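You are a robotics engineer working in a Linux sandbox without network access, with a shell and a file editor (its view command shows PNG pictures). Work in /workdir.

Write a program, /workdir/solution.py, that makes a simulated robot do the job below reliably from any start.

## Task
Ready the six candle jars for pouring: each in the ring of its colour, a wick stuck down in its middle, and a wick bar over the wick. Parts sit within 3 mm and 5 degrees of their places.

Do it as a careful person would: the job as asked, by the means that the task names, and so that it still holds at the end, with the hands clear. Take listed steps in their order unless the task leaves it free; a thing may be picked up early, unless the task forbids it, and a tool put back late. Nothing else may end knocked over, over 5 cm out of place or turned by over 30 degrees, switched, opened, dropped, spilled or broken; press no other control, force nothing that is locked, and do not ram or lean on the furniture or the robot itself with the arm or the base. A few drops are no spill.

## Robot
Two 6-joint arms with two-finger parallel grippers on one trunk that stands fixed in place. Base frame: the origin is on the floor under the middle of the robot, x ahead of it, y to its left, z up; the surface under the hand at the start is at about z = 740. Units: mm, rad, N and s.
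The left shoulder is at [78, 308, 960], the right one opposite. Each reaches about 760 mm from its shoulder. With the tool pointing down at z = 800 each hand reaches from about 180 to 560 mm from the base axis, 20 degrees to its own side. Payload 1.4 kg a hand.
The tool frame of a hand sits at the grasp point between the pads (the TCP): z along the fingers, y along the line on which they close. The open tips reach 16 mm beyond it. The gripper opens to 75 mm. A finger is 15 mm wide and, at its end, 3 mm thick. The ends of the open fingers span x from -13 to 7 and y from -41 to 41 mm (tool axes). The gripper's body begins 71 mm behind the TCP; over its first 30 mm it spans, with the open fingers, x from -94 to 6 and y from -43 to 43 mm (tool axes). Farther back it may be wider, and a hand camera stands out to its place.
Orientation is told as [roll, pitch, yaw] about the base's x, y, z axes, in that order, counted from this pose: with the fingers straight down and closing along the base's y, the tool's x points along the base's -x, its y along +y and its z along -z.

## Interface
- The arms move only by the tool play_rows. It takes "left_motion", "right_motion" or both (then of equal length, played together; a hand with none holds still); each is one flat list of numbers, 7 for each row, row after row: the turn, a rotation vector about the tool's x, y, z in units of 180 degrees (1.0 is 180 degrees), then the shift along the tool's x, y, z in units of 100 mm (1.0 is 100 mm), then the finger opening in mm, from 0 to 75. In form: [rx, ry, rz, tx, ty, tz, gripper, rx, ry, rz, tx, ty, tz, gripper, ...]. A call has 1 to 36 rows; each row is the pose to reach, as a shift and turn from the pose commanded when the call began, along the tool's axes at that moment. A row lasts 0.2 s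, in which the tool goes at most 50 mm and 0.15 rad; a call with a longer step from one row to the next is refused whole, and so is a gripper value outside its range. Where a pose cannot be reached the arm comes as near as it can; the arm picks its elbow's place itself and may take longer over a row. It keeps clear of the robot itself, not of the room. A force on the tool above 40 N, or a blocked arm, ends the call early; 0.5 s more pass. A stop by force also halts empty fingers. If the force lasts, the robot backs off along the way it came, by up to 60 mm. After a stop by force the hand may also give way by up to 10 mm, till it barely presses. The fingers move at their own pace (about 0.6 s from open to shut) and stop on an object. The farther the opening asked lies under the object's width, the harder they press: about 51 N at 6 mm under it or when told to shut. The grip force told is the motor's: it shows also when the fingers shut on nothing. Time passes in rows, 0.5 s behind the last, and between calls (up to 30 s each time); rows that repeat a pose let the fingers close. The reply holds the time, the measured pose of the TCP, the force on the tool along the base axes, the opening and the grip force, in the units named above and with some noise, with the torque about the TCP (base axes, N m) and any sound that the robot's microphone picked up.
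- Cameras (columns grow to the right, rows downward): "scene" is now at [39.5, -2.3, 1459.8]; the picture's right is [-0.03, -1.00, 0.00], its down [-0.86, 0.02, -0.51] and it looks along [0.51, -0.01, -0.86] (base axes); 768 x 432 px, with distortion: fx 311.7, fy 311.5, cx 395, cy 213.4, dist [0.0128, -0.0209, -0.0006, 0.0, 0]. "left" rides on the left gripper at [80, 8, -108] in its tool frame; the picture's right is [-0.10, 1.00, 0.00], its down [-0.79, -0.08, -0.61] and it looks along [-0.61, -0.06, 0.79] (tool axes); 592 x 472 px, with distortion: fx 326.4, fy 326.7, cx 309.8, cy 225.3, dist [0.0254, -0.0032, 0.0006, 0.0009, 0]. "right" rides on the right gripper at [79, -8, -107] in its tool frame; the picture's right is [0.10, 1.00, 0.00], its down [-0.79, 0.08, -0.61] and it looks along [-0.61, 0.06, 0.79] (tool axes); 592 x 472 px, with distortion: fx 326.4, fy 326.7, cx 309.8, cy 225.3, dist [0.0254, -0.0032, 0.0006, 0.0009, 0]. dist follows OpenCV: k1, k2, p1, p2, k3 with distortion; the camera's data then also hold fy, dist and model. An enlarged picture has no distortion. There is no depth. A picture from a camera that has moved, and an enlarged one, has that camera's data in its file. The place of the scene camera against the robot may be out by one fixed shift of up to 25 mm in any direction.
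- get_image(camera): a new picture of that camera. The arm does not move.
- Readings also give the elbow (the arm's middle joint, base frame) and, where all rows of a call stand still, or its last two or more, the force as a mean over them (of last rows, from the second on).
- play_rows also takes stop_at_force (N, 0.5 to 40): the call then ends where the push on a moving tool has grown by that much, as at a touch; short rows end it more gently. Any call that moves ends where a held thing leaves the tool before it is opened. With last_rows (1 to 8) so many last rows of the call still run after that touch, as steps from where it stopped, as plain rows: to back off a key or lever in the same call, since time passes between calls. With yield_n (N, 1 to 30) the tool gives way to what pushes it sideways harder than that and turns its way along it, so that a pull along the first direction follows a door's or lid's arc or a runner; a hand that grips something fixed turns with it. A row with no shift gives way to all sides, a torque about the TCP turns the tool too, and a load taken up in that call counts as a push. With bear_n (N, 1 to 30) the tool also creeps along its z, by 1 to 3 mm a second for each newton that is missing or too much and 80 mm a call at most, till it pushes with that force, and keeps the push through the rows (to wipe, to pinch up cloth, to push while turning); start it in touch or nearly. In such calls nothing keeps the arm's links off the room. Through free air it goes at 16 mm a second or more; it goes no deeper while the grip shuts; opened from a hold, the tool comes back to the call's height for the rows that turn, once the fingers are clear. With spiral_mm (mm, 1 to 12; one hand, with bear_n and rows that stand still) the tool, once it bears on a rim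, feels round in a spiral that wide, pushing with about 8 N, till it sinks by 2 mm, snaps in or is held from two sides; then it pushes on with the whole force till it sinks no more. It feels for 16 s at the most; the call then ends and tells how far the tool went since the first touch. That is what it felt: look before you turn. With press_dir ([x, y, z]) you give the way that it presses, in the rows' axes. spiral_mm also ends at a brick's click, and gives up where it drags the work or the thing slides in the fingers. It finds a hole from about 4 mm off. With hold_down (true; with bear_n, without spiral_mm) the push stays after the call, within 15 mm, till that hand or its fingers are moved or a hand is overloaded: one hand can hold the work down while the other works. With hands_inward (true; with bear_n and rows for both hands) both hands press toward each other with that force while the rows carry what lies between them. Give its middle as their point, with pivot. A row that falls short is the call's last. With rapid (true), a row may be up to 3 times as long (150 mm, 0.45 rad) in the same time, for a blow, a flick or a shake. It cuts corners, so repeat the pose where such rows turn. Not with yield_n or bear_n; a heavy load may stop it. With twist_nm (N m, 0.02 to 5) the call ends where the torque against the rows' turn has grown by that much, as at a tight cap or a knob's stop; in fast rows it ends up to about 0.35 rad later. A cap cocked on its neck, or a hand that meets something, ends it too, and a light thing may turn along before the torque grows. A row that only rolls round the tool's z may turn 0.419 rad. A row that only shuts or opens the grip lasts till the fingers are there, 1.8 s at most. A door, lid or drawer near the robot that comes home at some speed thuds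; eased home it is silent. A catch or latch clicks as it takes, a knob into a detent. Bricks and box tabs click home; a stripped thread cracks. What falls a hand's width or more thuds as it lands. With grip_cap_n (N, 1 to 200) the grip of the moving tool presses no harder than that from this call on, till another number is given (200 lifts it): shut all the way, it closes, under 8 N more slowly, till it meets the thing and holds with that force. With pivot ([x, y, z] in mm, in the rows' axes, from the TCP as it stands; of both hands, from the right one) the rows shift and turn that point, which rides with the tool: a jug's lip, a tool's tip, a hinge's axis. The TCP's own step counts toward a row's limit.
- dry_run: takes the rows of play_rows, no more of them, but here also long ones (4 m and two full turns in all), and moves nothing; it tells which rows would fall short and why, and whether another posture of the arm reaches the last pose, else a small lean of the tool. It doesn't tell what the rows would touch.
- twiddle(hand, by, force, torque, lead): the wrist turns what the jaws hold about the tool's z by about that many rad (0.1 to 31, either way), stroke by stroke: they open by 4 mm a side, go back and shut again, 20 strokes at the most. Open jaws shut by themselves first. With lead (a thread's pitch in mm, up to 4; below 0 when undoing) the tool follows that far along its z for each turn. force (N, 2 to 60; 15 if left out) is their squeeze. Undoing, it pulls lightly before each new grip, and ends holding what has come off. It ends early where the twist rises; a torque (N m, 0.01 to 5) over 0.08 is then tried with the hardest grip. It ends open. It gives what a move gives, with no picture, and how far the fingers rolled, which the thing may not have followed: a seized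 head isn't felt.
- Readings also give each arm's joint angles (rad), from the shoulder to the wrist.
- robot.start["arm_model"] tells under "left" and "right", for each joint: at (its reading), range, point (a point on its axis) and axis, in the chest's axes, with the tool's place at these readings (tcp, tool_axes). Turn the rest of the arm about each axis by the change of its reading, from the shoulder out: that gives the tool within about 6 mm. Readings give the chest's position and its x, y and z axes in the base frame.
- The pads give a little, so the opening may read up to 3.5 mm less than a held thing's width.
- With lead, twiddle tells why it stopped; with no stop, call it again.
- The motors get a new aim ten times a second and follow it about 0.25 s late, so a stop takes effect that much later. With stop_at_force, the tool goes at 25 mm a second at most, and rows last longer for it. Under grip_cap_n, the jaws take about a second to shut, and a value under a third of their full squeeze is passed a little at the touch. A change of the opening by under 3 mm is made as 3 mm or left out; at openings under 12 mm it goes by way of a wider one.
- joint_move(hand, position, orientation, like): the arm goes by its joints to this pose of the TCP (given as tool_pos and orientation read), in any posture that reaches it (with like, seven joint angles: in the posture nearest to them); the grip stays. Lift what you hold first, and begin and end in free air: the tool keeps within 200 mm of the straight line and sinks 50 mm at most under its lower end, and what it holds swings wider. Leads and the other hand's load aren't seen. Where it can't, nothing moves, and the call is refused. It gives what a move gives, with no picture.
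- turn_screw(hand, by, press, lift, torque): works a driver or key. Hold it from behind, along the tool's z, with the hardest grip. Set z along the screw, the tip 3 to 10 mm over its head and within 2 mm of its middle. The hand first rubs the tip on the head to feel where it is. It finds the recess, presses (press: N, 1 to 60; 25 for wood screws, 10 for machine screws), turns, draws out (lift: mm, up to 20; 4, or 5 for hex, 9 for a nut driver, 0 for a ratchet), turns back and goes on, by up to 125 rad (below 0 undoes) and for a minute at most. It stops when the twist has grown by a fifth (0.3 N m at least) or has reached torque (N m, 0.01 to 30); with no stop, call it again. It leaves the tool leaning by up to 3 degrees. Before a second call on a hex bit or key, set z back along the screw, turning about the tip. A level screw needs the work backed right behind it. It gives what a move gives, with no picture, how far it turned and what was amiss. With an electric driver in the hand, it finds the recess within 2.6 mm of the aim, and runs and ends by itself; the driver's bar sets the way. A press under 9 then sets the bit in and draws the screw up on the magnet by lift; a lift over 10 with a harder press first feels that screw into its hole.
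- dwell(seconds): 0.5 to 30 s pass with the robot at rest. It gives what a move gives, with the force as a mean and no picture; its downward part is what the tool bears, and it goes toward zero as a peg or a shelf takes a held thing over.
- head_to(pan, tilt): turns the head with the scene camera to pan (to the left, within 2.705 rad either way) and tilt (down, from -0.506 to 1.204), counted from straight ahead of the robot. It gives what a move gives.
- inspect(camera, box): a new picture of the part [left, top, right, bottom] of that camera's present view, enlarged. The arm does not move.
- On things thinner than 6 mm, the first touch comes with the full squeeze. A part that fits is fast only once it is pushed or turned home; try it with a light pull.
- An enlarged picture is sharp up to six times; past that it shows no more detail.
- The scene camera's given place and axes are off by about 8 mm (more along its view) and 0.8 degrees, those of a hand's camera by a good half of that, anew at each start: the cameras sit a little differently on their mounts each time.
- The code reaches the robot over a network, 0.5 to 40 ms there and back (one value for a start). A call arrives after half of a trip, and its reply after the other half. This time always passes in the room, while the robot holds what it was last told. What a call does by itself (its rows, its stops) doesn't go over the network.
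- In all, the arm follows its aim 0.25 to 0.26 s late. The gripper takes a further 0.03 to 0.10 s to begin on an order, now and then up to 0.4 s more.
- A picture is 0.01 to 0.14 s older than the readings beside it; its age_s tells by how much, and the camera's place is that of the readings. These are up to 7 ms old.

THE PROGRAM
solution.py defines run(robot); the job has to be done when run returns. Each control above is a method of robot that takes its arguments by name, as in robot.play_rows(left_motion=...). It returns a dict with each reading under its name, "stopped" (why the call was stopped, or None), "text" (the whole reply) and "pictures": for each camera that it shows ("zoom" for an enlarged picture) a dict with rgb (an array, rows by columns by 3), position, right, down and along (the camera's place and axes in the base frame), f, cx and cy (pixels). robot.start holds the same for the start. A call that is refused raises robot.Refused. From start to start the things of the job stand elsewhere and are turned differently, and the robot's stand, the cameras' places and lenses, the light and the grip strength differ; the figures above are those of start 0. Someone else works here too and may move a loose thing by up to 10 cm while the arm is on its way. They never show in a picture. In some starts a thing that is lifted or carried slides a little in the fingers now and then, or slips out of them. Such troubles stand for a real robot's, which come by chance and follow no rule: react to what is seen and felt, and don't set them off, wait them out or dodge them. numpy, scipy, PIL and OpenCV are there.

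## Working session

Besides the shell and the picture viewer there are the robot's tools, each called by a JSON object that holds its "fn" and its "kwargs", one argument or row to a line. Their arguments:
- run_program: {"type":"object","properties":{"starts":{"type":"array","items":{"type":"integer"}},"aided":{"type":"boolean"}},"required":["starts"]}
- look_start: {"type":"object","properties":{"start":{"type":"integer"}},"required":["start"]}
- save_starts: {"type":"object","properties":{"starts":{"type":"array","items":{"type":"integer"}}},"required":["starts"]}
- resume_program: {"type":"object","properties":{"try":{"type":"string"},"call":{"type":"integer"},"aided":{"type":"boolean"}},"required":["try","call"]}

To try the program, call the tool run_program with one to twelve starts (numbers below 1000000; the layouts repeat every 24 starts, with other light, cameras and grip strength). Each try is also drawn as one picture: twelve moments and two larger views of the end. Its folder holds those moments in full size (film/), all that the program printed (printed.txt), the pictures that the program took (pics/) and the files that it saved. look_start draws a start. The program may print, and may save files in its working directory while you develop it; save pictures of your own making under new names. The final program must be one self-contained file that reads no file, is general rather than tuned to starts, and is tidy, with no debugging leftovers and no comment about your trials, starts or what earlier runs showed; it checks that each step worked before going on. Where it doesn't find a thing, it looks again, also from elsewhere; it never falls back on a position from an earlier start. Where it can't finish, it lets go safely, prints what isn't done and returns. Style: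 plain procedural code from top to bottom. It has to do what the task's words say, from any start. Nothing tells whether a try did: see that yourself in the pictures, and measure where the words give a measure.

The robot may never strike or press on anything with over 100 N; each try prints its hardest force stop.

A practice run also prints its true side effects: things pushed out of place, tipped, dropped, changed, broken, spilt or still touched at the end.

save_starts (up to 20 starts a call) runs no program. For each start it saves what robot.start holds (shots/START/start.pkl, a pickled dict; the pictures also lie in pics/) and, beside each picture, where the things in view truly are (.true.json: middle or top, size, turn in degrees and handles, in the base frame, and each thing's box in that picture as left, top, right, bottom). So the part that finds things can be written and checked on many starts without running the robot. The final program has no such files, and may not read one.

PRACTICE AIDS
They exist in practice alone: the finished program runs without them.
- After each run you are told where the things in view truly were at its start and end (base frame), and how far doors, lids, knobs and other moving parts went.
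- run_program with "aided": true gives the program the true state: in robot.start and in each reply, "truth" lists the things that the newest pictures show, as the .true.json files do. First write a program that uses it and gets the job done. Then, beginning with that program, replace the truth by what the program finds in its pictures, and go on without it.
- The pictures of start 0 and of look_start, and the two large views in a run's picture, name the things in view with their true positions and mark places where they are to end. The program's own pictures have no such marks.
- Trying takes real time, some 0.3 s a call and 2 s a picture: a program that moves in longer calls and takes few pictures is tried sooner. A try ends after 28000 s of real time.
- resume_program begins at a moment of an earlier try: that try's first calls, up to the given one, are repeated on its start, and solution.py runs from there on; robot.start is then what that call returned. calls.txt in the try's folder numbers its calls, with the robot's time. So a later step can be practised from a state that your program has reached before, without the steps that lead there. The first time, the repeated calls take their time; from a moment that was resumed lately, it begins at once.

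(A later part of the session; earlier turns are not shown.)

```bash
cd /workdir && cat src/e_scene.py
```

```text
# ---------------------------------------------------------------- finding things on the table

KINDS = ("jar", "wick", "bar")
HEIGHT = {"jar": JAR_HEIGHT, "wick": WICK_HEIGHT, "bar": BAR_HEIGHT}
SEAT_HEIGHT = {"jar": -POCKET_DEPTH, "wick": JAR_FLOOR - POCKET_DEPTH, "bar": JAR_HEIGHT - POCKET_DEPTH - BOSS_HEIGHT}
LEAST_SUPPORT = {"jar": 0.5, "lying jar": 0.7, "wick": 0.55, "bar": 0.6}
LEAST_APART = {"jar": 50.0, "wick": 15.0, "bar": 15.0}
SEAT_LEEWAY = {"jar": ((2, 2, 2), (1.5, 1.5, 0)), "wick": ((0, 2, 0), (0, 0, 0)), "bar": ((2, 2, 1), (1, 1, 5))}
STEADY_LEEWAY = {"jar": ((2, 2, 2), (0.1, 0.1, 0))}
STRAY_LEEWAY = {"jar": ((4, 4, 3), (4, 4, 0)), "wick": ((7, 7, 0), (0, 0, 0)), "bar": ((6, 6, 3), (4, 4, 15))}
SHIFT_ALLOWED, TURN_ALLOWED = 3.0, 5 * DEG
SEATED_SUPPORT = 0.45
PERCH = 5 * DEG
CAUGHT = 1.4 * DEG  # a jar that leans by more hangs on the edge of its pocket
MOST_LOOKS = 3
MOST_MISSES = 3
TALL = 1100.0
ON_SIDE = pose(JAR_FLANK[0] * EZ, rx(89.1 * DEG))  # a jar that lies, against the ground under its closed end


def seat(scene, kind, ring):
    """The pose in which a part is to end; a bar lies along the board's long side."""
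    return scene.board @ pose(RINGS[ring] + SEAT_HEIGHT[kind] * EZ, rz(np.pi / 2))


def make_thing(kind, T, ring=None, merit=0.0):
    """A part: the ring that it is at, whether it sits well there (None: in doubt), and the rings that it suits."""
    return SimpleNamespace(kind=kind, pose=T, ring=ring, good=None, stuck=False, rings=range(len(RINGS)), looks=0,
                           merit=merit)


def middle(thing):
    return apply(thing.pose, [0, 0, HEIGHT[thing.kind] / 2])


def is_lying(T):
    return lean(T) > 45 * DEG


def end_for_end(T):
    """The pose of a lying jar with its mouth at the other end."""
    return T @ inv(ON_SIDE) @ pose([0, -JAR_HEIGHT, 0], rz(np.pi)) @ ON_SIDE


def floors(scene):
    """What parts can rest on, besides the table."""
    return [column(scene.board, BOARD_TOP, BOARD_HALF)] + [column(T, CARD_TOP, CARD_HALF) for T in scene.cards]


def grounded(scene, places):
    """These places, set down on what lies under them."""
    tops = np.where(plan_distances(floors(scene), places) == 0, np.array(floors(scene))[:, -1:], TABLE)
    return np.c_[places[:, :2], tops.max(0)]


def scene_view(scene, picture):
    view = make_view(picture)
    view.camera = view.given @ scene.camera_error
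    log_view(view, ("scene", pack(picture), view.camera))  # DEV
    return view


def zoom_on(scene, points):
    """An enlarged view from the scene camera that takes in these points."""
    full = np.array(scene.overview.masked.shape[::-1])
    pixels = project(scene.overview, points)
    size = full * np.clip(np.max(np.ptp(pixels, axis=0) / full), 1 / 6, 0.9)
    low = np.clip((pixels.min(0) + pixels.max(0) - size) / 2, 0, full - size - 1)
    box = [int(v) for v in (*low, *(low + size))]
    return scene_view(scene, scene.robot.inspect(camera="scene", box=box)["pictures"]["zoom"])


def tint(scene, colours):
    """Colours without their brightness and the camera's cast: red against green, and yellow against blue."""
    r, g, b = np.moveaxis(np.log(colours + 4) - np.log(scene.grey), -1, 0)
    return np.stack([(r - g) / 1.4, (r + g - 2 * b) / 2.4], -1)


def colours_at(view, points):
    return sample(view.rgb, project(view, points))


def tint_at(scene, view, points):
    return np.median(tint(scene, colours_at(view, points)), axis=0)


def find_board(scene):
    """Finds the board, which fixes the world, and the scene camera's true place against it."""
    for pan in (0.0, 0.25, -0.25):
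        scene.robot.head_to(pan=pan, tilt=0.98)
        scene.camera_error = pose()
        view = scene.overview = scene_view(scene, scene.robot.get_image(camera="scene")["pictures"]["scene"])
        places, turns = grid((350, -400), (700, 400), 4.0, BOARD_TOP), [rz(yaw * DEG) for yaw in (-6, 0, 6)]
        rough = best_matches(view, "board", places, turns, 1)[0]
        rough = fit(view, "board", rough, leeway((4, 4, 10), (0, 0, 4 * DEG))).pose
        scene.board = shifted(rough, (BOARD_TOP - rough[2, 3]) * EZ)
        close = zoom_on(scene, apply(rough, block(BOARD_HALF + 10, 0, 0)))
        seen = fit(close, "board", rough, swivel(close, rough, 5.0, 0.7 * DEG))
        if seen.support > 0.7:
            scene.camera_error = inv(close.given) @ scene.board @ inv(seen.pose) @ close.given
            view.camera, close.camera = view.given @ scene.camera_error, close.given @ scene.camera_error
            table = apply(scene.board, grid((-280, -400), (200, 400), 10.0, TABLE - BOARD_TOP))
            scene.grey = np.median(colours_at(view, table), axis=0)
            band = circle((RING_OUTER + POCKET_RADIUS) / 2, 0, 24)
            scene.ring_tints = np.array([tint_at(scene, close, apply(scene.board, band + ring)) for ring in RINGS])
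            return
    raise Trouble("the board was not found")


def find_poster(scene):
    """The poster, as an obstacle: the foot of the large light patch behind the board."""
    low = scene.board[:2, 3] + [BOARD_HALF[0] + 20, -450]
    places = grid(low, low + [280, 900], 2.0, TABLE)
    light = colours_at(scene.overview, places.reshape(-1, len(np.unique(places[:, 0])), 3)).min(2)
    mask = cv2.morphologyEx(np.uint8(light > np.percentile(light, [25, 95]).mean()), cv2.MORPH_CLOSE, np.ones((3, 3)))
    cv2.drawContours(mask, cv2.findContours(mask, cv2.RETR_EXTERNAL, cv2.CHAIN_APPROX_SIMPLE)[0], -1, 1, -1)
    mask = cv2.morphologyEx(mask, cv2.MORPH_OPEN, cv2.getStructuringElement(cv2.MORPH_ELLIPSE, (15, 15)))
    patches = cv2.findContours(mask, cv2.RETR_EXTERNAL, cv2.CHAIN_APPROX_SIMPLE)[0]
    if not patches:
        return []
    corners = low + 2.0 * cv2.convexHull(max(patches, key=cv2.contourArea))[:, 0] - scene.overview.camera[:2, 3]
    sides = np.roll(corners, 1, axis=0) - corners
    front = sides[np.argmax(np.abs(sides[:, 1]) * (corners[:, 0] < corners[:, 0].min() + 60))]
    axes = pose(scene.overview.camera[:3, 3], rz(wrap(heading(front) - np.pi / 2, np.pi)))
    x, y = (corners @ axes[:2, :2]).T
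    y *= x.min() / x
    return [column(axes @ pose([x.min() + 100, (y.min() + y.max()) / 2, 0]), TALL, (100, np.ptp(y) / 2 + 10))]


def find_card(scene, views):
    """The card on which the wicks stand: where it last was, else anywhere."""
    guesses = scene.cards
    for afresh in (False, True):
        if afresh:
            places = grid((200, -650), (700, 650), 5.0, CARD_TOP)
            shade = tint(scene, colours_at(scene.overview, places))
            places = places[(shade[:, 1] - shade[:, 0] > 0.06) & (plan_distances(floors(scene)[:1], places)[0] > 50)]
            guesses = best_matches(scene.overview, "card", places, [rz(yaw * DEG) for yaw in range(0, 180, 4)], 2)
        for seen in (fit(view, "card", T, leeway((3, 3, 0), (0, 0, 2 * DEG))) for T in guesses for view in views):
            if seen.support * seen.count > 110:
                return [seen.pose]
    return []


def best_matches(view, kind, places, turns, count):
    """The poses, apart from each other, at which a view looks most like this shape."""
    if len(places) == 0:
        return []
    scores = scan(view, kind, turns, places)
    best, found = scores.max(0), []
    for _ in range(count):
        k = best.argmax()
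        found.append(pose(places[k], turns[scores[:, k].argmax()]))
        best[np.linalg.norm(places - places[k], axis=1) < 20] = -1
    return found


def busy_places(scene, view, mark):
    """The places on the table over which, at the offset mark, the view shows edges of something unknown."""
    places = grounded(scene, grid((150, -760), (820, 760), 3.0, 0.0))
    busy = cv2.GaussianBlur(np.hypot(view.edges[..., 0], view.edges[..., 1]), (0, 0), 3)
    busy *= 1 - covering(view, scene.things)
    places = places[np.concatenate([sample(busy, project(view, part + mark)) for part in np.array_split(places, 8)]) > 0.22]
    return places[plan_distances(scene.poster, places)[0] > 0] if scene.poster else places


def candidates(scene, view, kind):
    """The poses in which things of this kind may be; after a setback with a jar, one may lie on its side."""
    mark = {"jar": [JAR_BORE, 0, JAR_HEIGHT], "wick": [0, 0, 10], "bar": [0, 0, BAR_HEIGHT]}[kind]
    turns = [rz(yaw * DEG) for yaw in range(0, 180, 10 if kind == "bar" else 180)]
    found = best_matches(view, kind, busy_places(scene, view, mark), turns, 10)
    if kind == "jar" and scene.tries["setback", kind]:
        turns = [rz(yaw * DEG) @ ON_SIDE[:3, :3] for yaw in range(0, 360, 10)]
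        lying = best_matches(view, kind, busy_places(scene, view, 2 * ON_SIDE[:3, 3]) + ON_SIDE[:3, 3], turns, 3)
        found += lying + [end_for_end(T) for T in lying]
    return found


def covering(view, things):
    return cover(view, [apply(thing.pose, piece) for thing in things for piece in PIECES[thing.kind]], 2)


def in_front(view, things, T):
    """Mask of those things that are nearer to the camera than T, seen from above."""
    def distance(place):
        return np.linalg.norm((place - view.camera)[:2, 3])
    return covering(view, [thing for thing in things if distance(thing.pose) < distance(T) - 15])


def stands_out(view, T, hidden):
    """Whether a wick at T shows as a line that differs alike from what is on either side of it."""
    points, tangents = straight_edge(10 * EZ, WICK_HEIGHT * EZ)
    points = apply(T, points)
    across = 2.4 * WICK_RADIUS * unit(np.cross(T[:3, 2], T[:3, 3] - view.camera[:3, 3]))
    left, centre, right = (colours_at(view, points + side * across) for side in (-1, 0, 1))
    shown = sample(hidden, project(view, points)) == 0
    return shown.any() and np.mean(((centre - left) * (centre - right)).sum(1)[shown] > view.noise ** 2) > 0.5


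def by_tip(view, T, hidden):
    """A wick at T, moved along the line of sight to where the stroke that it draws in the picture ends."""
    rises = np.arange(-12, 7, 0.2)
    points = apply(T, np.outer(WICK_HEIGHT + rises, EZ))
    if sample(1 - (hidden | view.masked), project(view, points)).min() < 1:
        return T
    sight = apply(T, WICK_HEIGHT * EZ) - view.camera[:3, 3]
    across = 2 * WICK_RADIUS * unit(np.cross(EZ, sight))
    left, centre, right = (colours_at(view, points + side * across) for side in (-1, 0, 1))
    own = np.median(centre[rises < -7], axis=0)
    likeness = np.linalg.norm(centre - (left + right) / 2, axis=1) - np.linalg.norm(centre - own, axis=1)
    slope = min(2.0, np.hypot(sight[0], sight[1]) / abs(sight[2]))
    return shifted(T, rises[np.cumsum(likeness).argmax()] * slope * unit(sight * [1, 1, 0]))


def misses_at(scene, T):
    """How often a hand has found nothing at this place."""
    return sum(np.linalg.norm((T - other)[:3, 3]) < 8 for other in scene.misses)


def recognise(scene, view, kind, T, leniency=0.0, z_leeway=0.0):
    """The loose thing of this kind that the view shows near T, or None."""
    hidden = in_front(view, scene.things, T)
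    seen = fit(view, kind, T, leeway((3, 3, z_leeway), (0, 0, 4 * DEG * (kind == "bar" or is_lying(T)))), hidden)
    thing = make_thing(kind, seen.pose, merit=seen.support ** 2 * np.sqrt(seen.count))
    thing.support = seen.support  # DEV
    if seen.count < 20 or seen.support < LEAST_SUPPORT["lying jar" if is_lying(T) else kind] - leniency:
        return None
    if kind == "jar":
        rim = apply(seen.pose, circle((JAR_RADIUS + JAR_BORE) / 2, JAR_HEIGHT, 32))
        back = apply(seen.pose, np.outer(range(10, 51, 5), EZ)) + JAR_FLANK[0] * EZ
        shade = tint_at(scene, view, back if is_lying(T) else rim)
        hues = unit(scene.ring_tints)
        thing.rings = np.flatnonzero(hues @ hues[np.argmax(hues @ shade)] > 0.9)
        return thing if np.linalg.norm(shade) > 0.06 else None
    if kind == "bar":
        shade = tint_at(scene, view, apply(seen.pose, [[x, 0, BAR_HEIGHT] for x in (-30, -20, 20, 30)]))
        return thing if shade[1] - shade[0] > 0.04 and shade[0] > -0.1 else None
    return thing if stands_out(view, seen.pose, hidden | view.masked) else None


def jar_wall(view, T):
    """Mask of what a jar hides of its inside."""
    mouth = cover(view, [apply(T, circle(JAR_BORE - 2, JAR_HEIGHT, 24))], 0)
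    return cover(view, [apply(T, PIECES["jar"][0])], 0) & (1 - mouth)


def pocket_edge(view, T):
    """Mask of where the board hides the foot of a seated jar."""
    mouth = cover(view, [apply(T, circle(POCKET_RADIUS, POCKET_DEPTH, 24))], 0)
    return cover(view, [apply(T, circle(POCKET_RADIUS, 0, 24))], 2) & (1 - mouth)


def of_kind(scene, kind):
    return [thing for thing in scene.things if thing.kind == kind]


def seated(scene, kind, ring):
    return next((thing for thing in of_kind(scene, kind) if thing.ring == ring), None)


def stack(scene, ring):
    """The parts that are at a ring, from the lowest up."""
    return list(filter(None, (seated(scene, kind, ring) for kind in KINDS)))


def perched_bar(view, level, hidden, otherwise):
    """The pose of a bar that has one end of its boss on the jar's rim, if that fits the view better than a level one."""
    fits = [fit(view, "bar", level @ pose(abs(end) * BOSS_HEIGHT / 2 * EZ, ry(end * PERCH)),
                leeway((2, 2, 0.2), (0, 0, 3 * DEG)), hidden) for end in (0, -1, 1)]
    best = max(fits, key=lambda seen: seen.support)
    note("perch", view, *[seen.support for seen in fits])  # DEV
    return best.pose if best.support > fits[0].support + 0.025 else otherwise


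def see_seated(scene, view, kind, ring, T, leeways=SEAT_LEEWAY):
    """The pose, near T, in which a view shows a part at its ring, or None.

    The leeway is told along the line of sight, across it and upward: a view hardly shows how far away a wick is.
    """
    shape, bar = kind, seated(scene, "bar", ring)
    hidden = in_front(view, scene.things, T)
    if kind == "jar":
        hidden |= covering(view, [bar] if bar else []) | pocket_edge(view, T)
    elif kind == "wick" and bar:
        shape = "wick end"
    elif kind == "wick":
        hidden |= jar_wall(view, shifted(T, -JAR_FLOOR * EZ))
    shift, turn = leeways[kind]
    sight = rz(heading((T - view.camera)[:3, 3]))
    seen = fit(view, shape, T, leeway(shift, np.array(turn) * DEG, sight), hidden)
    note("seat", view, shape, T, seen.pose, seen.support, seen.count, ring)  # DEV
    if seen.support < (LEAST_SUPPORT[kind] if leeways is STRAY_LEEWAY else SEATED_SUPPORT):
        return None
    if kind == "jar" and leeways is SEAT_LEEWAY and lean(seen.pose) < CAUGHT:
        return see_seated(scene, view, kind, ring, upright(seen.pose), STEADY_LEEWAY)
    if kind == "wick" and leeways is STRAY_LEEWAY:
        return by_tip(view, seen.pose, hidden)
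    if kind == "bar" and leeways is SEAT_LEEWAY:
        return perched_bar(view, shifted(upright(seen.pose), (T - seen.pose)[2, 3] * EZ), hidden, seen.pose)
    return seen.pose


def see_goal(scene, view, kind, ring):
    """The seat for a part as this view shows it, which takes out the camera's error; None if it is not seen."""
    T = seat(scene, kind, ring)
    if kind == "jar":
        hidden = covering(view, [thing for thing in scene.things if thing.ring is not None])
        seen = fit(view, "board", scene.board, swivel(view, scene.board, 0.8, 0.2 * DEG), hidden)
        note("board", view, "board", scene.board, seen.pose, seen.support, seen.count)  # DEV
        return pose((seen.pose @ inv(scene.board) @ T)[:3, 3], T[:3, :3]) if seen.support > 0.6 else T
    jar = seat(scene, "jar", ring)
    seen = see_seated(scene, view, "jar", ring, seated(scene, "jar", ring).pose, STEADY_LEEWAY)
    if seen is None:
        return None
    return shifted(T, apply(seen, JAR_HEIGHT * EZ) - apply(jar, JAR_HEIGHT * EZ) - goal_shift(scene, kind, ring))


def goal_shift(scene, kind, ring):
    """Wick and bar go halfway between the middle of the ring and that of the jar, which has a little play in it."""
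    if kind == "jar":
        return np.zeros(3)
    return (seated(scene, "jar", ring).pose - seat(scene, "jar", ring))[:3, 3] * [0.5, 0.5, 0]


def measure(scene, view, kind, ring, leeways=SEAT_LEEWAY):
    """A seated part's pose in this view and in the world, and its misfit as a share of what the job allows."""
    goal = see_goal(scene, view, kind, ring)
    if goal is None:
        return None
    error = (goal - seat(scene, kind, ring))[:3, 3] - goal_shift(scene, kind, ring)
    known = kind == "wick" and leeways is SEAT_LEEWAY
    seen = see_seated(scene, view, kind, ring, shifted(seated(scene, kind, ring).pose, error) if known else goal, leeways)
    if seen is None:
        return None
    shift = (seen - goal)[:3, 3]
    turn = wrap(heading(seen[:3, 0]) - heading(goal[:3, 0]), np.pi) if kind == "bar" else 0.0
    note("measure", view, kind, ring, None, shift + goal_shift(scene, kind, ring), turn / DEG, lean(seen) / DEG)  # DEV
    misfit = max(np.linalg.norm(shift * [1, 1, 0.6]) / SHIFT_ALLOWED, np.hypot(lean(seen), turn) / TURN_ALLOWED)
    return SimpleNamespace(shown=seen, pose=shifted(seen, -error), goal=goal, misfit=misfit)


def review_seats(scene, view):
    """Puts in doubt those seated parts that the view does not show well in their places."""
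    for ring in range(len(RINGS)):
        for thing in stack(scene, ring):
            seen = measure(scene, view, thing.kind, ring)
            if thing.good and thing.looks < MOST_LOOKS and (seen is None or seen.misfit > 0.8):
                thing.good = None


def in_view(view, kind, T):
    pixels = project(view, apply(T, np.vstack(PIECES[kind])))
    return bool(np.all(pixels > 3) and np.all(pixels < np.array(view.masked.shape[::-1]) - 3))


def is_short(scene, kind):
    """Whether parts of this kind are missing; finds that have failed a hand before do not count."""
    sure = [thing for thing in of_kind(scene, kind) if thing.ring is not None or not misses_at(scene, thing.pose)]
    return len(sure) < len(RINGS)


def is_wanted(scene, thing):
    """Whether a find is of a kind that is short, and is neither known already nor known to be false."""
    gaps = [np.linalg.norm(middle(thing) - middle(other)) for other in of_kind(scene, thing.kind)]
    return (is_short(scene, thing.kind) and min(gaps, default=np.inf) > LEAST_APART[thing.kind]
            and misses_at(scene, thing.pose) < MOST_MISSES)


def finds(scene, view_poses, kind):
    """The things of a kind that these views show near these poses."""
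    return [recognise(scene, view, kind, T) for view, poses in view_poses for T in poses if in_view(view, kind, T)]


def ranked(scene, found):
    return sorted(filter(None, found), key=lambda thing: -thing.merit / (1 + misses_at(scene, thing.pose)))


def add_loose(scene, found):
    for thing in ranked(scene, found):
        if is_wanted(scene, thing):
            scene.things.append(thing)


def add_confirmed(scene, found):
    """Adds those finds that a much enlarged view bears out."""
    for rough in ranked(scene, found):
        if is_wanted(scene, rough):
            view = zoom_on(scene, apply(rough.pose, np.vstack(PIECES[rough.kind])))
            thing = recognise(scene, view, rough.kind, rough.pose, 0.1)
            note("confirm", view, rough.kind, rough.pose, thing and thing.pose, thing and thing.support, rough.support)  # DEV
            add_loose(scene, [thing])


def add_fallen_in(scene, view, kind):
    """Adds the wicks or bars that have come down in or on a seated jar."""
    for ring in range(len(RINGS)):
        if is_short(scene, kind) and kind != "jar" and len(stack(scene, ring)) == KINDS.index(kind):
            seen = measure(scene, view, kind, ring, STRAY_LEEWAY)
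            if seen and not misses_at(scene, seen.pose):
                scene.things.append(make_thing(kind, seen.pose, ring))


def zoom_on_table(scene, x, y, half):
    return zoom_on(scene, block(half, TABLE, TABLE + JAR_HEIGHT) + [x, scene.board[1, 3] + y, 0])


def survey(scene):
    """Looks the table over with the scene camera: first where things last were, then everywhere."""
    earlier = [thing for thing in scene.things if thing.ring is None and not misses_at(scene, thing.pose)]
    scene.things = [thing for thing in scene.things if thing.ring is not None]
    close = zoom_on(scene, apply(scene.board, block(BOARD_HALF, 0, 85)))
    review_seats(scene, close)
    views = [zoom_on_table(scene, 510, y, (300, 290)) for y in (250, -230)]
    scene.cards = find_card(scene, views)
    for kind in KINDS:
        places = [thing.pose for thing in earlier if thing.kind == kind]
        add_loose(scene, finds(scene, [(view, places) for view in views], kind))
        add_fallen_in(scene, close, kind)
        if is_short(scene, kind):
            add_confirmed(scene, finds(scene, [(view, candidates(scene, view, kind)) for view in views], kind))
```

```bash
cd /workdir && cat src/f_plan.py
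```

```text
# ---------------------------------------------------------------- planning
# A hold tells how a hand has a part: how far the fingers are tilted, and for a bar how far off its
# middle they are. A stance is a pose of the tool for picking up or setting down with such a hold.

TILTS = np.array([5, 15, 25, 33, 40, 46, 51, 56, 62]) * DEG
RIGHTING_TILTS = np.array([-39, -34, 5, 25, 40, 51, 56]) * DEG  # some are a quarter turn apart
GRIP_HEIGHT = {"jar": 42.0, "wick": 70.0, "bar": 19.5}
THICKNESS = {"jar": 2 * JAR_FLANK[1], "wick": 2 * WICK_RADIUS, "bar": 2 * BAR_HALF[1]}
PICK_OPENING = {"jar": OPEN, "wick": 28.0, "bar": 38.0}
RELEASE_OPENING = {"jar": 68.0, "wick": 16.0, "bar": 27.0}
PICK_LIFT = {"jar": 48.0, "wick": 42.0, "bar": 42.0}
PLACE_LIFT = {"jar": 45.0, "wick": 64.0, "bar": 44.0}
DETOUR = {"jar": 15.0, "wick": 60.0, "bar": 15.0}
FLAT_VIEW = {"jar": 0.0, "wick": 8.0, "bar": 45.0}  # what it costs when the camera sees a seat almost edge-on
SEAT_ROOM = {"jar": 36.0, "wick": 28.0, "bar": 42.0}
AWKWARD = 25.0  # the cost of a pick above which a bar is first turned
PINCH, PINCH_HEIGHT = np.array([1.5, 0, 12.0]), 80.0  # where the fingertips hold a wick's end to press it down
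PRESS_OPENING, PRESS_LIFT = 18.0, 30.0
SAFE_GAP = 14.0
SWELLING = np.array([0, 0, 0, 0, 0, 8.0, 0, 18.0])  # added to low obstacles that the hand travels over


def is_done(scene, kind, ring):
    return any(thing.ring == ring and thing.good for thing in of_kind(scene, kind))


def own_body(arm):
    """The arm's foot and its half of the robot's stand."""
    T = base_error(arm.hand, arm.calibration)
    return [column(T @ pose(shoulder(arm.hand)), 1020.0, thickness=60.0),
            column(T @ pose([0, 210 * SIDE[arm.hand], 0]), 860.0, (158, 210))]


def room(scene):
    """The fixed obstacles. Beyond the things of the job there may be walls, so that counts as blocked."""
    y = [thing.pose[1, 3] for thing in scene.things]
    left, right = max(y + [330]) + 120, min(y + [-330]) - 120
    far = max([thing.pose[0, 3] for thing in scene.things] + [760]) + 65
    walls = [column(pose([500, side, 0]), TALL, (500, 100)) for side in (left + 100, right - 100)]
    walls.append(column(pose([far + 100, 0, 0]), TALL, (100, 1000)))
    return floors(scene) + scene.poster + walls + [c for arm in scene.arms for c in own_body(arm)]


def obstacles(scene, *without):
    things = [thing for thing in scene.things if not any(thing is other for other in without)]
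    return np.array(room(scene) + [c for thing in things for c in columns_of(thing.kind, thing.pose)])


def strain(q):
    """How awkward a posture is: a nearly straight arm and a bent wrist make the tool unsteady."""
    bend = elbow_bend(q) / DEG
    return max(0.0, 42 - bend) ** 2 / 50 + max(0.0, 30 - bend) ** 2 / 25 + (q[4] / 0.6) ** 2 + (q[5] / 1.3) ** 2


def stance_cost(arm, tool, lift, widths, columns):
    """The cost of coming straight down to this pose with the fingers at these widths; infinite if that won't do."""
    q, above = joints_for(arm, tool), joints_for(arm, shifted(tool, lift * EZ))
    if not (within_limits(q, 0.1) and within_limits(above, 0.1)):
        return np.inf
    body = apply(tool, hand_skin(arm.hand, widths[0])[1])
    body_gap = min(clearance(columns, body), body[:, 2].min() - TABLE)
    if body_gap < 5:
        return np.inf
    finger_gap = min(clearance(columns, apply(tool, hand_skin(arm.hand, width)[0]), 10.0) for width in widths)
    if finger_gap < 2.5:
        return np.inf
    return (strain(q) + strain(above)) / 2 + (20 - body_gap) ** 2 / 16 + (10 - finger_gap) ** 2 / 10


def ways_round(arm, kind, T, purpose):
    """The ways in which the hand can stand at a part: offset along it, yaw, roll, and what that costs."""
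    outward = heading(T[:3, 3] - shoulder(arm.hand))
    if kind != "bar":
        ways = [(0, outward + swing * DEG, 0, 0) for swing in (0, 15, -15, 30, -30, 50, -50, 70, -70, 90, -90)]
        return ways + [(7, outward, 0, 10)] * (kind == "jar")
    along = outward + wrap(heading(T[:3, 0]) - outward, np.pi)
    ends = (along, along - np.copysign(np.pi, along - outward))
    if purpose == "turn":
        return [(offset, yaw + askew * DEG, 0, (offset / 12) ** 2) for askew in (55, -55, 40, -40, 25, -25)
                for offset in (0, 14, 28, 40) if offset + abs(askew) < 70 for yaw in ends]
    if purpose == "pick":
        return [(offset, yaw, 0, (offset / 12) ** 2) for offset in (4, 12, 20, 30, 40) for yaw in ends]
    return [(offset, yaw, np.copysign(roll, wrap(outward - yaw)) * DEG, (roll / 3.5) ** 2)
            for offset in (4, 12, 20) for yaw in ends for roll in (0, 4, 7, 10, 12, 14)]


def tried_before(scene, tool):
    """What it costs that the tool has had setbacks in this pose."""
    return 6 * sum(np.all(np.abs(tool - other)[:3] < [0.2, 0.2, 0.2, 12]) for other in scene.setbacks)


def stances(scene, arm, kind, T, purpose, columns):
    """For each hold, the best stance in which this arm can pick, place or turn a part at T."""
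    lift = (PLACE_LIFT if purpose == "place" else PICK_LIFT)[kind]
    opening = {"pick": PICK_OPENING[kind], "place": RELEASE_OPENING[kind], "turn": OPEN}[purpose]
    best = {}
    for offset, yaw, roll, extra in ways_round(arm, kind, T, purpose):
        for tilt in TILTS:
            part = pose(T[:3, 3], rz(yaw) @ rx(roll))
            tool = part @ pose([-offset, 0, GRIP_HEIGHT[kind]], tool_axes(0, tilt))
            hold, least = (arm.hand, tilt, offset), extra + (tilt / 0.5) ** 2 + tried_before(scene, tool)
            if purpose == "place" and tilt > 42 * DEG:
                least += FLAT_VIEW[kind]
            bound = best[hold].cost if hold in best else np.inf
            if least + strain(joints_for(arm, tool)) < bound:
                cost = least + stance_cost(arm, tool, lift, (opening, THICKNESS[kind]), columns)
                if cost < bound:
                    best[hold] = SimpleNamespace(arm=arm, hold=hold, part=part, tool=tool, lift=lift, opening=opening,
                                                 cost=cost)
    return best


def all_stances(scene, kind, T, purpose, without):
    """The stances of both arms, as if one thing were not there. A wick that goes through the bar is no obstacle."""
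    threaded = [wick for wick in of_kind(scene, "wick") if kind == "bar" and np.linalg.norm((wick.pose - T)[:2, 3]) < 10]
    columns = obstacles(scene, without, *threaded)
    return {hold: stance for arm in scene.arms for hold, stance in stances(scene, arm, kind, T, purpose, columns).items()}


def ways_to_right(arm, T, tilt):
    """The yaws of the hand at a jar that is being stood up, each with the jar's axes against it and what that costs.

    A lying jar is taken across, even a little askew, or end to end by fingers that reach past its middle.
    """
    if not is_lying(T):
        return [(way[1], rz(np.pi / 2), 0) for way in ways_round(arm, "jar", T, "place")]
    x, y, _ = np.eye(3)
    ways = [(y, end * x, askew, abs(askew) / 2) for end in (1, -1) for askew in (0, 20, -20)]
    ways += [(x, end * y, 0, 10) for end in (1, -1) if tilt > 45 * DEG]
    return [(heading(T[:3, 2]) - heading(axis) + askew * DEG, np.c_[side, np.cross(axis, side), axis], extra)
            for side, axis, askew, extra in ways]


def righting_stances(scene, jar, T):
    """For each hold, the best stance for a jar at T that is being stood up."""
    columns, best, lift = obstacles(scene, jar), {}, PLACE_LIFT["jar"]
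    for arm, tilt in product(scene.arms, RIGHTING_TILTS):
        for yaw, axes, extra in ways_to_right(arm, T, tilt):
            endwise = abs(axes[1, 2])
            grasp = (JAR_HEIGHT / 2 if endwise else GRIP_HEIGHT["jar"]) * EZ
            part = pose(apply(T, grasp), rz(yaw) @ axes) @ pose(-grasp)
            tool = pose(apply(T, grasp), tool_axes(yaw, tilt)) @ pose(14 * endwise * EZ)
            hold = (arm.hand, *np.round(part[:3, 2] @ tool[:3, :3], 2), endwise * tilt)
            cost = extra + stance_cost(arm, tool, lift, (OPEN, THICKNESS["jar"]), columns) + tried_before(scene, tool)
            if cost < (best[hold].cost if hold in best else np.inf):
                best[hold] = SimpleNamespace(arm=arm, hold=hold, part=part, tool=tool, lift=lift, opening=OPEN, cost=cost)
    return best


def ways_to_take(scene, thing):
    """The stances for picking a thing up; a bar comes off its wick the way that it went on."""
    if is_lying(thing.pose):
        return righting_stances(scene, thing, thing.pose)
    on_wick = thing.kind == "bar" and thing.ring is not None
    return all_stances(scene, thing.kind, thing.pose, "place" if on_wick else "pick", thing)


def press_stance(scene, wick):
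    """The best stance for pinching a seated wick's end. At some tilts the wrist can't be levelled without shifting it."""
    columns, found = obstacles(scene, wick), []
    for arm, tilt in product(scene.arms, TILTS[np.abs(TILTS - 15 * DEG) > 5 * DEG]):
        for _, yaw, _, _ in ways_round(arm, "wick", wick.pose, "press"):
            tool = pose(apply(wick.pose, PINCH_HEIGHT * EZ), tool_axes(yaw, tilt)) @ pose(-PINCH)
            cost = stance_cost(arm, tool, PRESS_LIFT, (PRESS_OPENING, THICKNESS["wick"]), columns)
            cost += (tilt / 0.5) ** 2 + (joints_for(arm, tool)[4] / 0.15) ** 2 + tried_before(scene, tool)
            if cost < np.inf:
                found.append(SimpleNamespace(arm=arm, tool=tool, lift=PRESS_LIFT, opening=PRESS_OPENING, cost=cost))
    return cheapest(found)


def cheapest(options):
    return min(filter(None, options), key=lambda option: option.cost, default=None)


def least_cost(stances):
    return min((stance.cost for stance in stances.values()), default=np.inf)


def carry(thing, picks, places, ring=None, extra=0.0):
    """The best way to take a thing from one of these stances to another with the same hold."""
    return cheapest(SimpleNamespace(thing=thing, pick=picks[hold], place=places[hold], ring=ring,
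                                    cost=picks[hold].cost + places[hold].cost + extra) for hold in picks if hold in places)


def free_spots(scene, thing):
    """Places on the bare table, with room around them, those first that both arms reach well."""
    places = grid((270, -330), (520, 331), 20.0, TABLE)
    gaps = plan_distances(obstacles(scene, thing), places).min(0)
    order = np.argsort(np.linalg.norm(places[:, :2] - [350, 0], axis=1) - 3 * np.minimum(gaps, 80))
    spots = []
    for place in places[order][gaps[order] > 45]:
        if all(np.linalg.norm(place - other) > 80 for other in spots):
            spots.append(place)
    return [pose(place, rz(yaw * DEG)) for place in spots[:8] for yaw in ((0, 40, -40) if thing.kind == "bar" else (0,))]


def ways_to_leave(scene, thing):
    """For each free spot, the stances for setting a thing down there."""
    return [all_stances(scene, thing.kind, spot, "pick", thing) for spot in free_spots(scene, thing)]


def carry_by_stages(scene, thing, picks, places):
    """The first half of a carry that sets the thing down on the way, to take it anew."""
    options = []
    for there in ways_to_leave(scene, thing):
        onward = carry(thing, there, places)
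        options.append(onward and carry(thing, picks, there, extra=onward.cost + DETOUR[thing.kind]))
    return cheapest(options)


def stand_up(scene, jar):
    """The best move toward standing a lying jar on a free spot; it may first have to be laid down another way round."""
    picks, spots = ways_to_take(scene, jar), free_spots(scene, jar)
    standing = [righting_stances(scene, jar, spot) for spot in spots]
    options = [carry(jar, picks, there) for there in standing]
    for spot, yaw in product(spots[:5], range(0, 360, 45)):
        laid = righting_stances(scene, jar, spot @ pose(R=rz(yaw * DEG)) @ pose([0, JAR_HEIGHT / 2, 0]) @ ON_SIDE)
        onward = cheapest(carry(jar, laid, there) for there in standing)
        options.append(onward and carry(jar, picks, laid, extra=onward.cost + DETOUR["jar"]))
    return cheapest(options)


def swing_stance(scene, thing):
    """The best stance from which the shut fingers can push the nearer end of a bar round toward the robot."""
    columns, found, lift = obstacles(scene, thing), [], PICK_LIFT["bar"]
    for arm, tilt in product(scene.arms, TILTS):
        outward = unit((thing.pose[:3, 3] - shoulder(arm.hand)) * [1, 1, 0])
        along = -np.sign(thing.pose[:3, 0] @ outward) * thing.pose[:3, 0]
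        across = unit(outward - (outward @ along) * along)
        start = thing.pose[:3, 3] + (BAR_HALF[0] + 9) * along - 9 * across + (GRIP_HEIGHT["bar"] - 1) * EZ
        tool, stroke = pose(start, tool_axes(heading(start - shoulder(arm.hand)), tilt)), -38 * along - 30 * across
        cost = sum(stance_cost(arm, shifted(tool, share * stroke), lift, [0], columns) for share in (0, 1))
        part = pose(thing.pose[:3, 3] - 15 * along, rz(heading(along - across)))
        if cost < np.inf and abs(along @ outward) < 0.7:
            found.append(SimpleNamespace(arm=arm, hold=None, part=part, tool=tool, lift=lift, opening=0, stroke=stroke,
                                         cost=cost + tried_before(scene, tool)))
    return cheapest(found)


def turn_handy(scene, thing):
    """The best way to make a bar easy to take: by closing the fingers on it askew or, failing that, by a push."""
    pinches, options = sorted(all_stances(scene, "bar", thing.pose, "turn", thing).values(), key=lambda way: way.cost), []
    for stance in pinches[:8] or filter(None, [swing_stance(scene, thing)]):
        then = least_cost(all_stances(scene, "bar", stance.part, "pick", thing))
        options.append(SimpleNamespace(thing=thing, pick=stance, place=None, ring=None, cost=stance.cost + min(then, 200)))
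    return cheapest(options)


def in_the_way(scene, kind, ring):
    """The uppermost thing that is on or near a seat, other than the parts that belong under it."""
    centre, below = seat(scene, kind, ring)[None, :3, 3], KINDS[:KINDS.index(kind)]
    things = [thing for thing in scene.things if not (thing.ring == ring and thing.kind in below)
              and plan_distances(columns_of(thing.kind, thing.pose), centre).min() < SEAT_ROOM[kind]]
    return max(things, key=lambda thing: KINDS.index(thing.kind), default=None)


def clear_away(scene, thing):
    picks = ways_to_take(scene, thing)
    return cheapest(carry(thing, picks, there) for there in ways_to_leave(scene, thing))


def move_to(scene, kind, ring, things, picks):
    """The best move toward seating one of these things, which can be picked from these stances, at a ring."""
    there = in_the_way(scene, kind, ring)
    if there and (there.kind != kind or ring not in there.rings):
        return clear_away(scene, there)
    places = all_stances(scene, kind, seat(scene, kind, ring), "place", there)
    suited = [(thing, stances) for thing, stances in zip(things, picks)
              if thing is there or (not there and thing.ring is None and ring in thing.rings)]
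    move = cheapest(carry(thing, stances, places, ring) for thing, stances in suited)
    if places and (move is None or (move.cost > least_cost(places) + DETOUR[kind] + 8 and not there)):
        easiest = sorted((pair for pair in suited if pair[1]), key=lambda pair: least_cost(pair[1]))[:2]
        move = cheapest([move] + [carry_by_stages(scene, thing, stances, places) for thing, stances in easiest])
    return move


def fetch_early(scene, thing):
    """A move toward bringing out a loose part if it would be hard to get at once the board is full, else None."""
    if apply(inv(scene.board), thing.pose[:3, 3])[0] < 0:
        return None
    full = [make_thing(kind, seat(scene, kind, ring), ring) for kind in KINDS[:2] for ring in range(len(RINGS))]
    later = SimpleNamespace(**{**vars(scene), "things": scene.things + full})
    now = least_cost(ways_to_take(scene, thing))
    if least_cost(ways_to_take(later, thing)) < max(AWKWARD, now + 5):
        return None
    handier = turn_handy(scene, thing) if thing.kind == "bar" and now > AWKWARD else None
    return handier if handier and handier.cost < now else clear_away(scene, thing)


def preparing_move(scene):
    """What comes before the next jar is seated: standing up a lying jar, or fetching a part from behind the board."""
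    loose = sorted((thing for thing in scene.things if thing.ring is None), key=lambda thing: -lean(thing.pose))
    moves = ((stand_up if is_lying(thing.pose) else fetch_early)(scene, thing) for thing in loose)
    return next(filter(None, moves), None)


def open_rings(scene, kind):
    """The rings at which a part of this kind comes next."""
    return [ring for ring in range(len(RINGS)) if not is_done(scene, kind, ring)
            and all(is_done(scene, other, ring) for other in KINDS[:KINDS.index(kind)])]


def next_move(scene, kind):
    """The best move toward seating one more part of this kind, the far row first; None if there is none."""
    rings = open_rings(scene, kind)
    things = [thing for thing in of_kind(scene, kind) if rings and not thing.good]
    picks = [ways_to_take(scene, thing) for thing in things]
    move = next(filter(None, (move_to(scene, kind, ring, things, picks) for ring in rings)), None)
    if kind == "bar" and (move is None or move.pick.cost > AWKWARD and move.thing.ring is None):
        handier = cheapest(turn_handy(scene, thing) for thing, stances in zip(things, picks)
                           if thing.ring is None and least_cost(stances) > AWKWARD)
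        if handier and (move is None or handier.cost < move.pick.cost):
            return handier
    return move


def raised(q, angle):
    """The posture with the shoulder raised, and the wrist keeping the tool's tilt as far as it can."""
    return np.clip(q + [0, -angle, 0, angle, 0, 0], Q_MIN, Q_MAX - 0.02)


def route(arm, goal, columns, load):
    """A joint path to goal, no higher than it must be to keep the hand and its load clear."""
    points, options = np.vstack([*hand_skin(arm.hand, arm.grip), load]), []
    swollen = columns + np.outer(columns[:, -1] < 1000, SWELLING)

    def least_gap(a, b, columns):
        placed = (apply(tool_pose(arm, q), points) for q in np.linspace(a, b, int(np.abs(b - a).max() / 0.02) + 2))
        return min(min(clearance(columns, at, SAFE_GAP), at[:, 2].min() - TABLE) for at in placed)

    for height in np.arange(0, 330, 25):
        up, over = (raised(q, max(0.0, TABLE + 75 + height - tool_pose(arm, q)[2, 3]) / 400) for q in (arm.q, goal))
        short = SAFE_GAP - least_gap(up, over, swollen)
        for end, top in ((arm.q, up), (goal, over)):
            short += max(0.0, least_gap(end, end, columns) - least_gap(end, top, columns) - 2)
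        options.append((short, height, [up, over, goal]))
        if short <= 0:
            break
    return min(options, key=lambda option: option[:2])[2]
```

```bash
cd /workdir; cat devtools.py devrun.py
```

```text
def brief(x):
    if isinstance(x, np.ndarray) and x.shape == (4, 4): return '%s/%.1f/%.1f' % (x[:3, 3].round(1), heading(x[:3, 0]) / DEG, lean(x) / DEG)
    if isinstance(x, (float, np.floating)): return '%.2f' % x
    return str(x)
VIEWS = []
def pack(picture):
    p = dict(picture); p['rgb'] = cv2.imencode('.jpg', np.asarray(p['rgb']), [cv2.IMWRITE_JPEG_QUALITY, 96, cv2.IMWRITE_JPEG_SAMPLING_FACTOR, cv2.IMWRITE_JPEG_SAMPLING_FACTOR_444])[1]
    return p
def log_view(view, entry):
    view.number = len(VIEWS); VIEWS.append(0); LOG.append(entry)
NOTES_FILE = 'notes.txt'
def note(what, view, *values):
    number = getattr(view, 'number', None)
    LOG.append(('note', what, number, values))
    now = next((e[2] for e in reversed(LOG) if e[0] == 'play'), 0)
    print('%6.1f' % now, what, '#%d' % number if number is not None else '', *map(brief, values), file=open(NOTES_FILE, 'a'))
def save_log():
    pickle.dump(LOG, open('log.pkl', 'wb'))
SCENES = []
plain_run = run
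def final_truth(robot, scene):
    found = {}
    for ring in RINGS[[0, 2, 3, 5]]:
        pixels = project(scene.overview, apply(scene.board, block((40, 40), 0, 85) + ring))
        box = [int(v) for v in (*pixels.min(0), *pixels.max(0))]
        for t in robot.inspect(camera="scene", box=box).get("truth") or []:
            found[t["name"], tuple(t["centre"])] = t
    return list(found.values())
def run(robot):
    cv2.setNumThreads(1)
    try:
        plain_run(robot)
    except Exception:
        import traceback; print(traceback.format_exc()[-700:])
    try:
        LOG.append(("start truth", robot.start.get("truth")))
        if robot.start.get("truth"):
            LOG.append(("end truth", final_truth(robot, SCENES[0])))
    finally:
        save_log()
```

```bash
cd /workdir && for f in exp1[0-9].py exp2[0-5].py; do echo "== $f $(wc -l < $f) $(date -r $f +%d/%H:%M)"; grep -E '^def |^#|"""' $f | head -12; done 2>/dev/null | head -170; ls runs | tail -60 | tr '\n' ' '
```

```text
== exp10.py 17 27/02:05
def run(robot):
== exp11.py 7 27/03:56
def run(robot):
== exp12.py 13 27/03:58
def run(robot):
== exp13.py 39 27/04:09
def peek(scene, near):
def hand_truth(arm):
def run(robot):
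== exp14.py 25 27/04:22
def peek(scene, near):
def hand_truth(arm):
def run(robot):
== exp15.py 35 27/04:35
def peek(scene, near):
def hand_truth(arm):
def close_up(arm,point,size,name):
def run(robot):
== exp16.py 51 27/05:05
def peek(scene, near):
def hand_truth(arm):
def state(arm):
def pull(scene,arm,w):
def test(scene,arm,T,w):
def tilt_test(scene,ring,w):
def tilt_and_back(scene,ring,w):
def play(arm,commands):
def run(robot):
== exp17.py 76 27/05:17
def peek(scene, near):
def hand_truth(arm):
def state(arm):
def pull(scene,arm,w):
def test(scene,arm,T,w):
def tilt_test(scene,ring,w):
def tilt_and_back(scene,ring,w):
def play(arm,commands):
def press_variant(arm, point, force, ease, opening=16.0):
def retake(scene,ring):
def run(robot):
== exp18.py 57 27/05:26
def peek(scene, near):
def variant(force, how):
def run(robot):
== exp19.py 80 27/05:57
def peek(scene, near):
def hand_truth(arm):
def state(arm):
def pull(scene,arm,w):
def test(scene,arm,T,w):
def tilt_test(scene,ring,w):
def tilt_and_back(scene,ring,w):
def play(arm,commands):
def press_variant(arm, point, force, ease, opening=16.0):
def retake(scene,ring):
def brief_state(arm):
def begin(robot):
== exp20.py 61 27/06:01
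def peek(scene, near):
def variant(force, how):
def run(robot):
== exp21.py 20 27/06:39
def state(arm):
def last():
def run(robot):
== exp22.py 53 27/06:58
def peek(scene, near):
def parkall(scene):
def seat_one(scene,kind,ring):
def tilt_test(scene,ring):
def run(robot):
== exp23.py 66 27/07:16
def peek(scene, near):
def wiggle(scene,wick):
def parkall(scene):
def seat_one(scene,kind,ring):
def tilt_test(scene,ring):
def run(robot):
== exp24.py 43 27/08:46
def final_truth(robot, scene):
def run(robot):
def one_round(scene):
== exp25.py 62 27/10:19
def parkall(scene):
def seat_one(scene,kind,ring):
def seen_truth(scene, ring):
def probe(scene,arm,ring,stance):
def lifted(arm,q0,height,load):
def trial(scene,wick,stance,F,again):
def run(robot):
035_start8 036_start8 037_start8 038_start8 039_start8 040_start8 041_start0 041_start1 041_start11 041_start13 041_start14 041_start15 041_start16 041_start17 041_start18 041_start21 041_start3 041_start7 042_start8 043_start8 044_start8 045_start0 045_start1 045_start10 045_start11 045_start12 045_start17 045_start19 045_start2 045_start22 045_start23 045_start3 045_start5 046_start8 047_start3 048_start0 048_start1 048_start10 048_start12 048_start19 048_start2 048_start3 048_start4 048_start5 048_start6 048_start7 048_start8 049_start0 049_start1 049_start13 049_start14 049_start16 049_start17 049_start18 049_start20 049_start22 049_start4 049_start7 049_start9 050_start7 
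```

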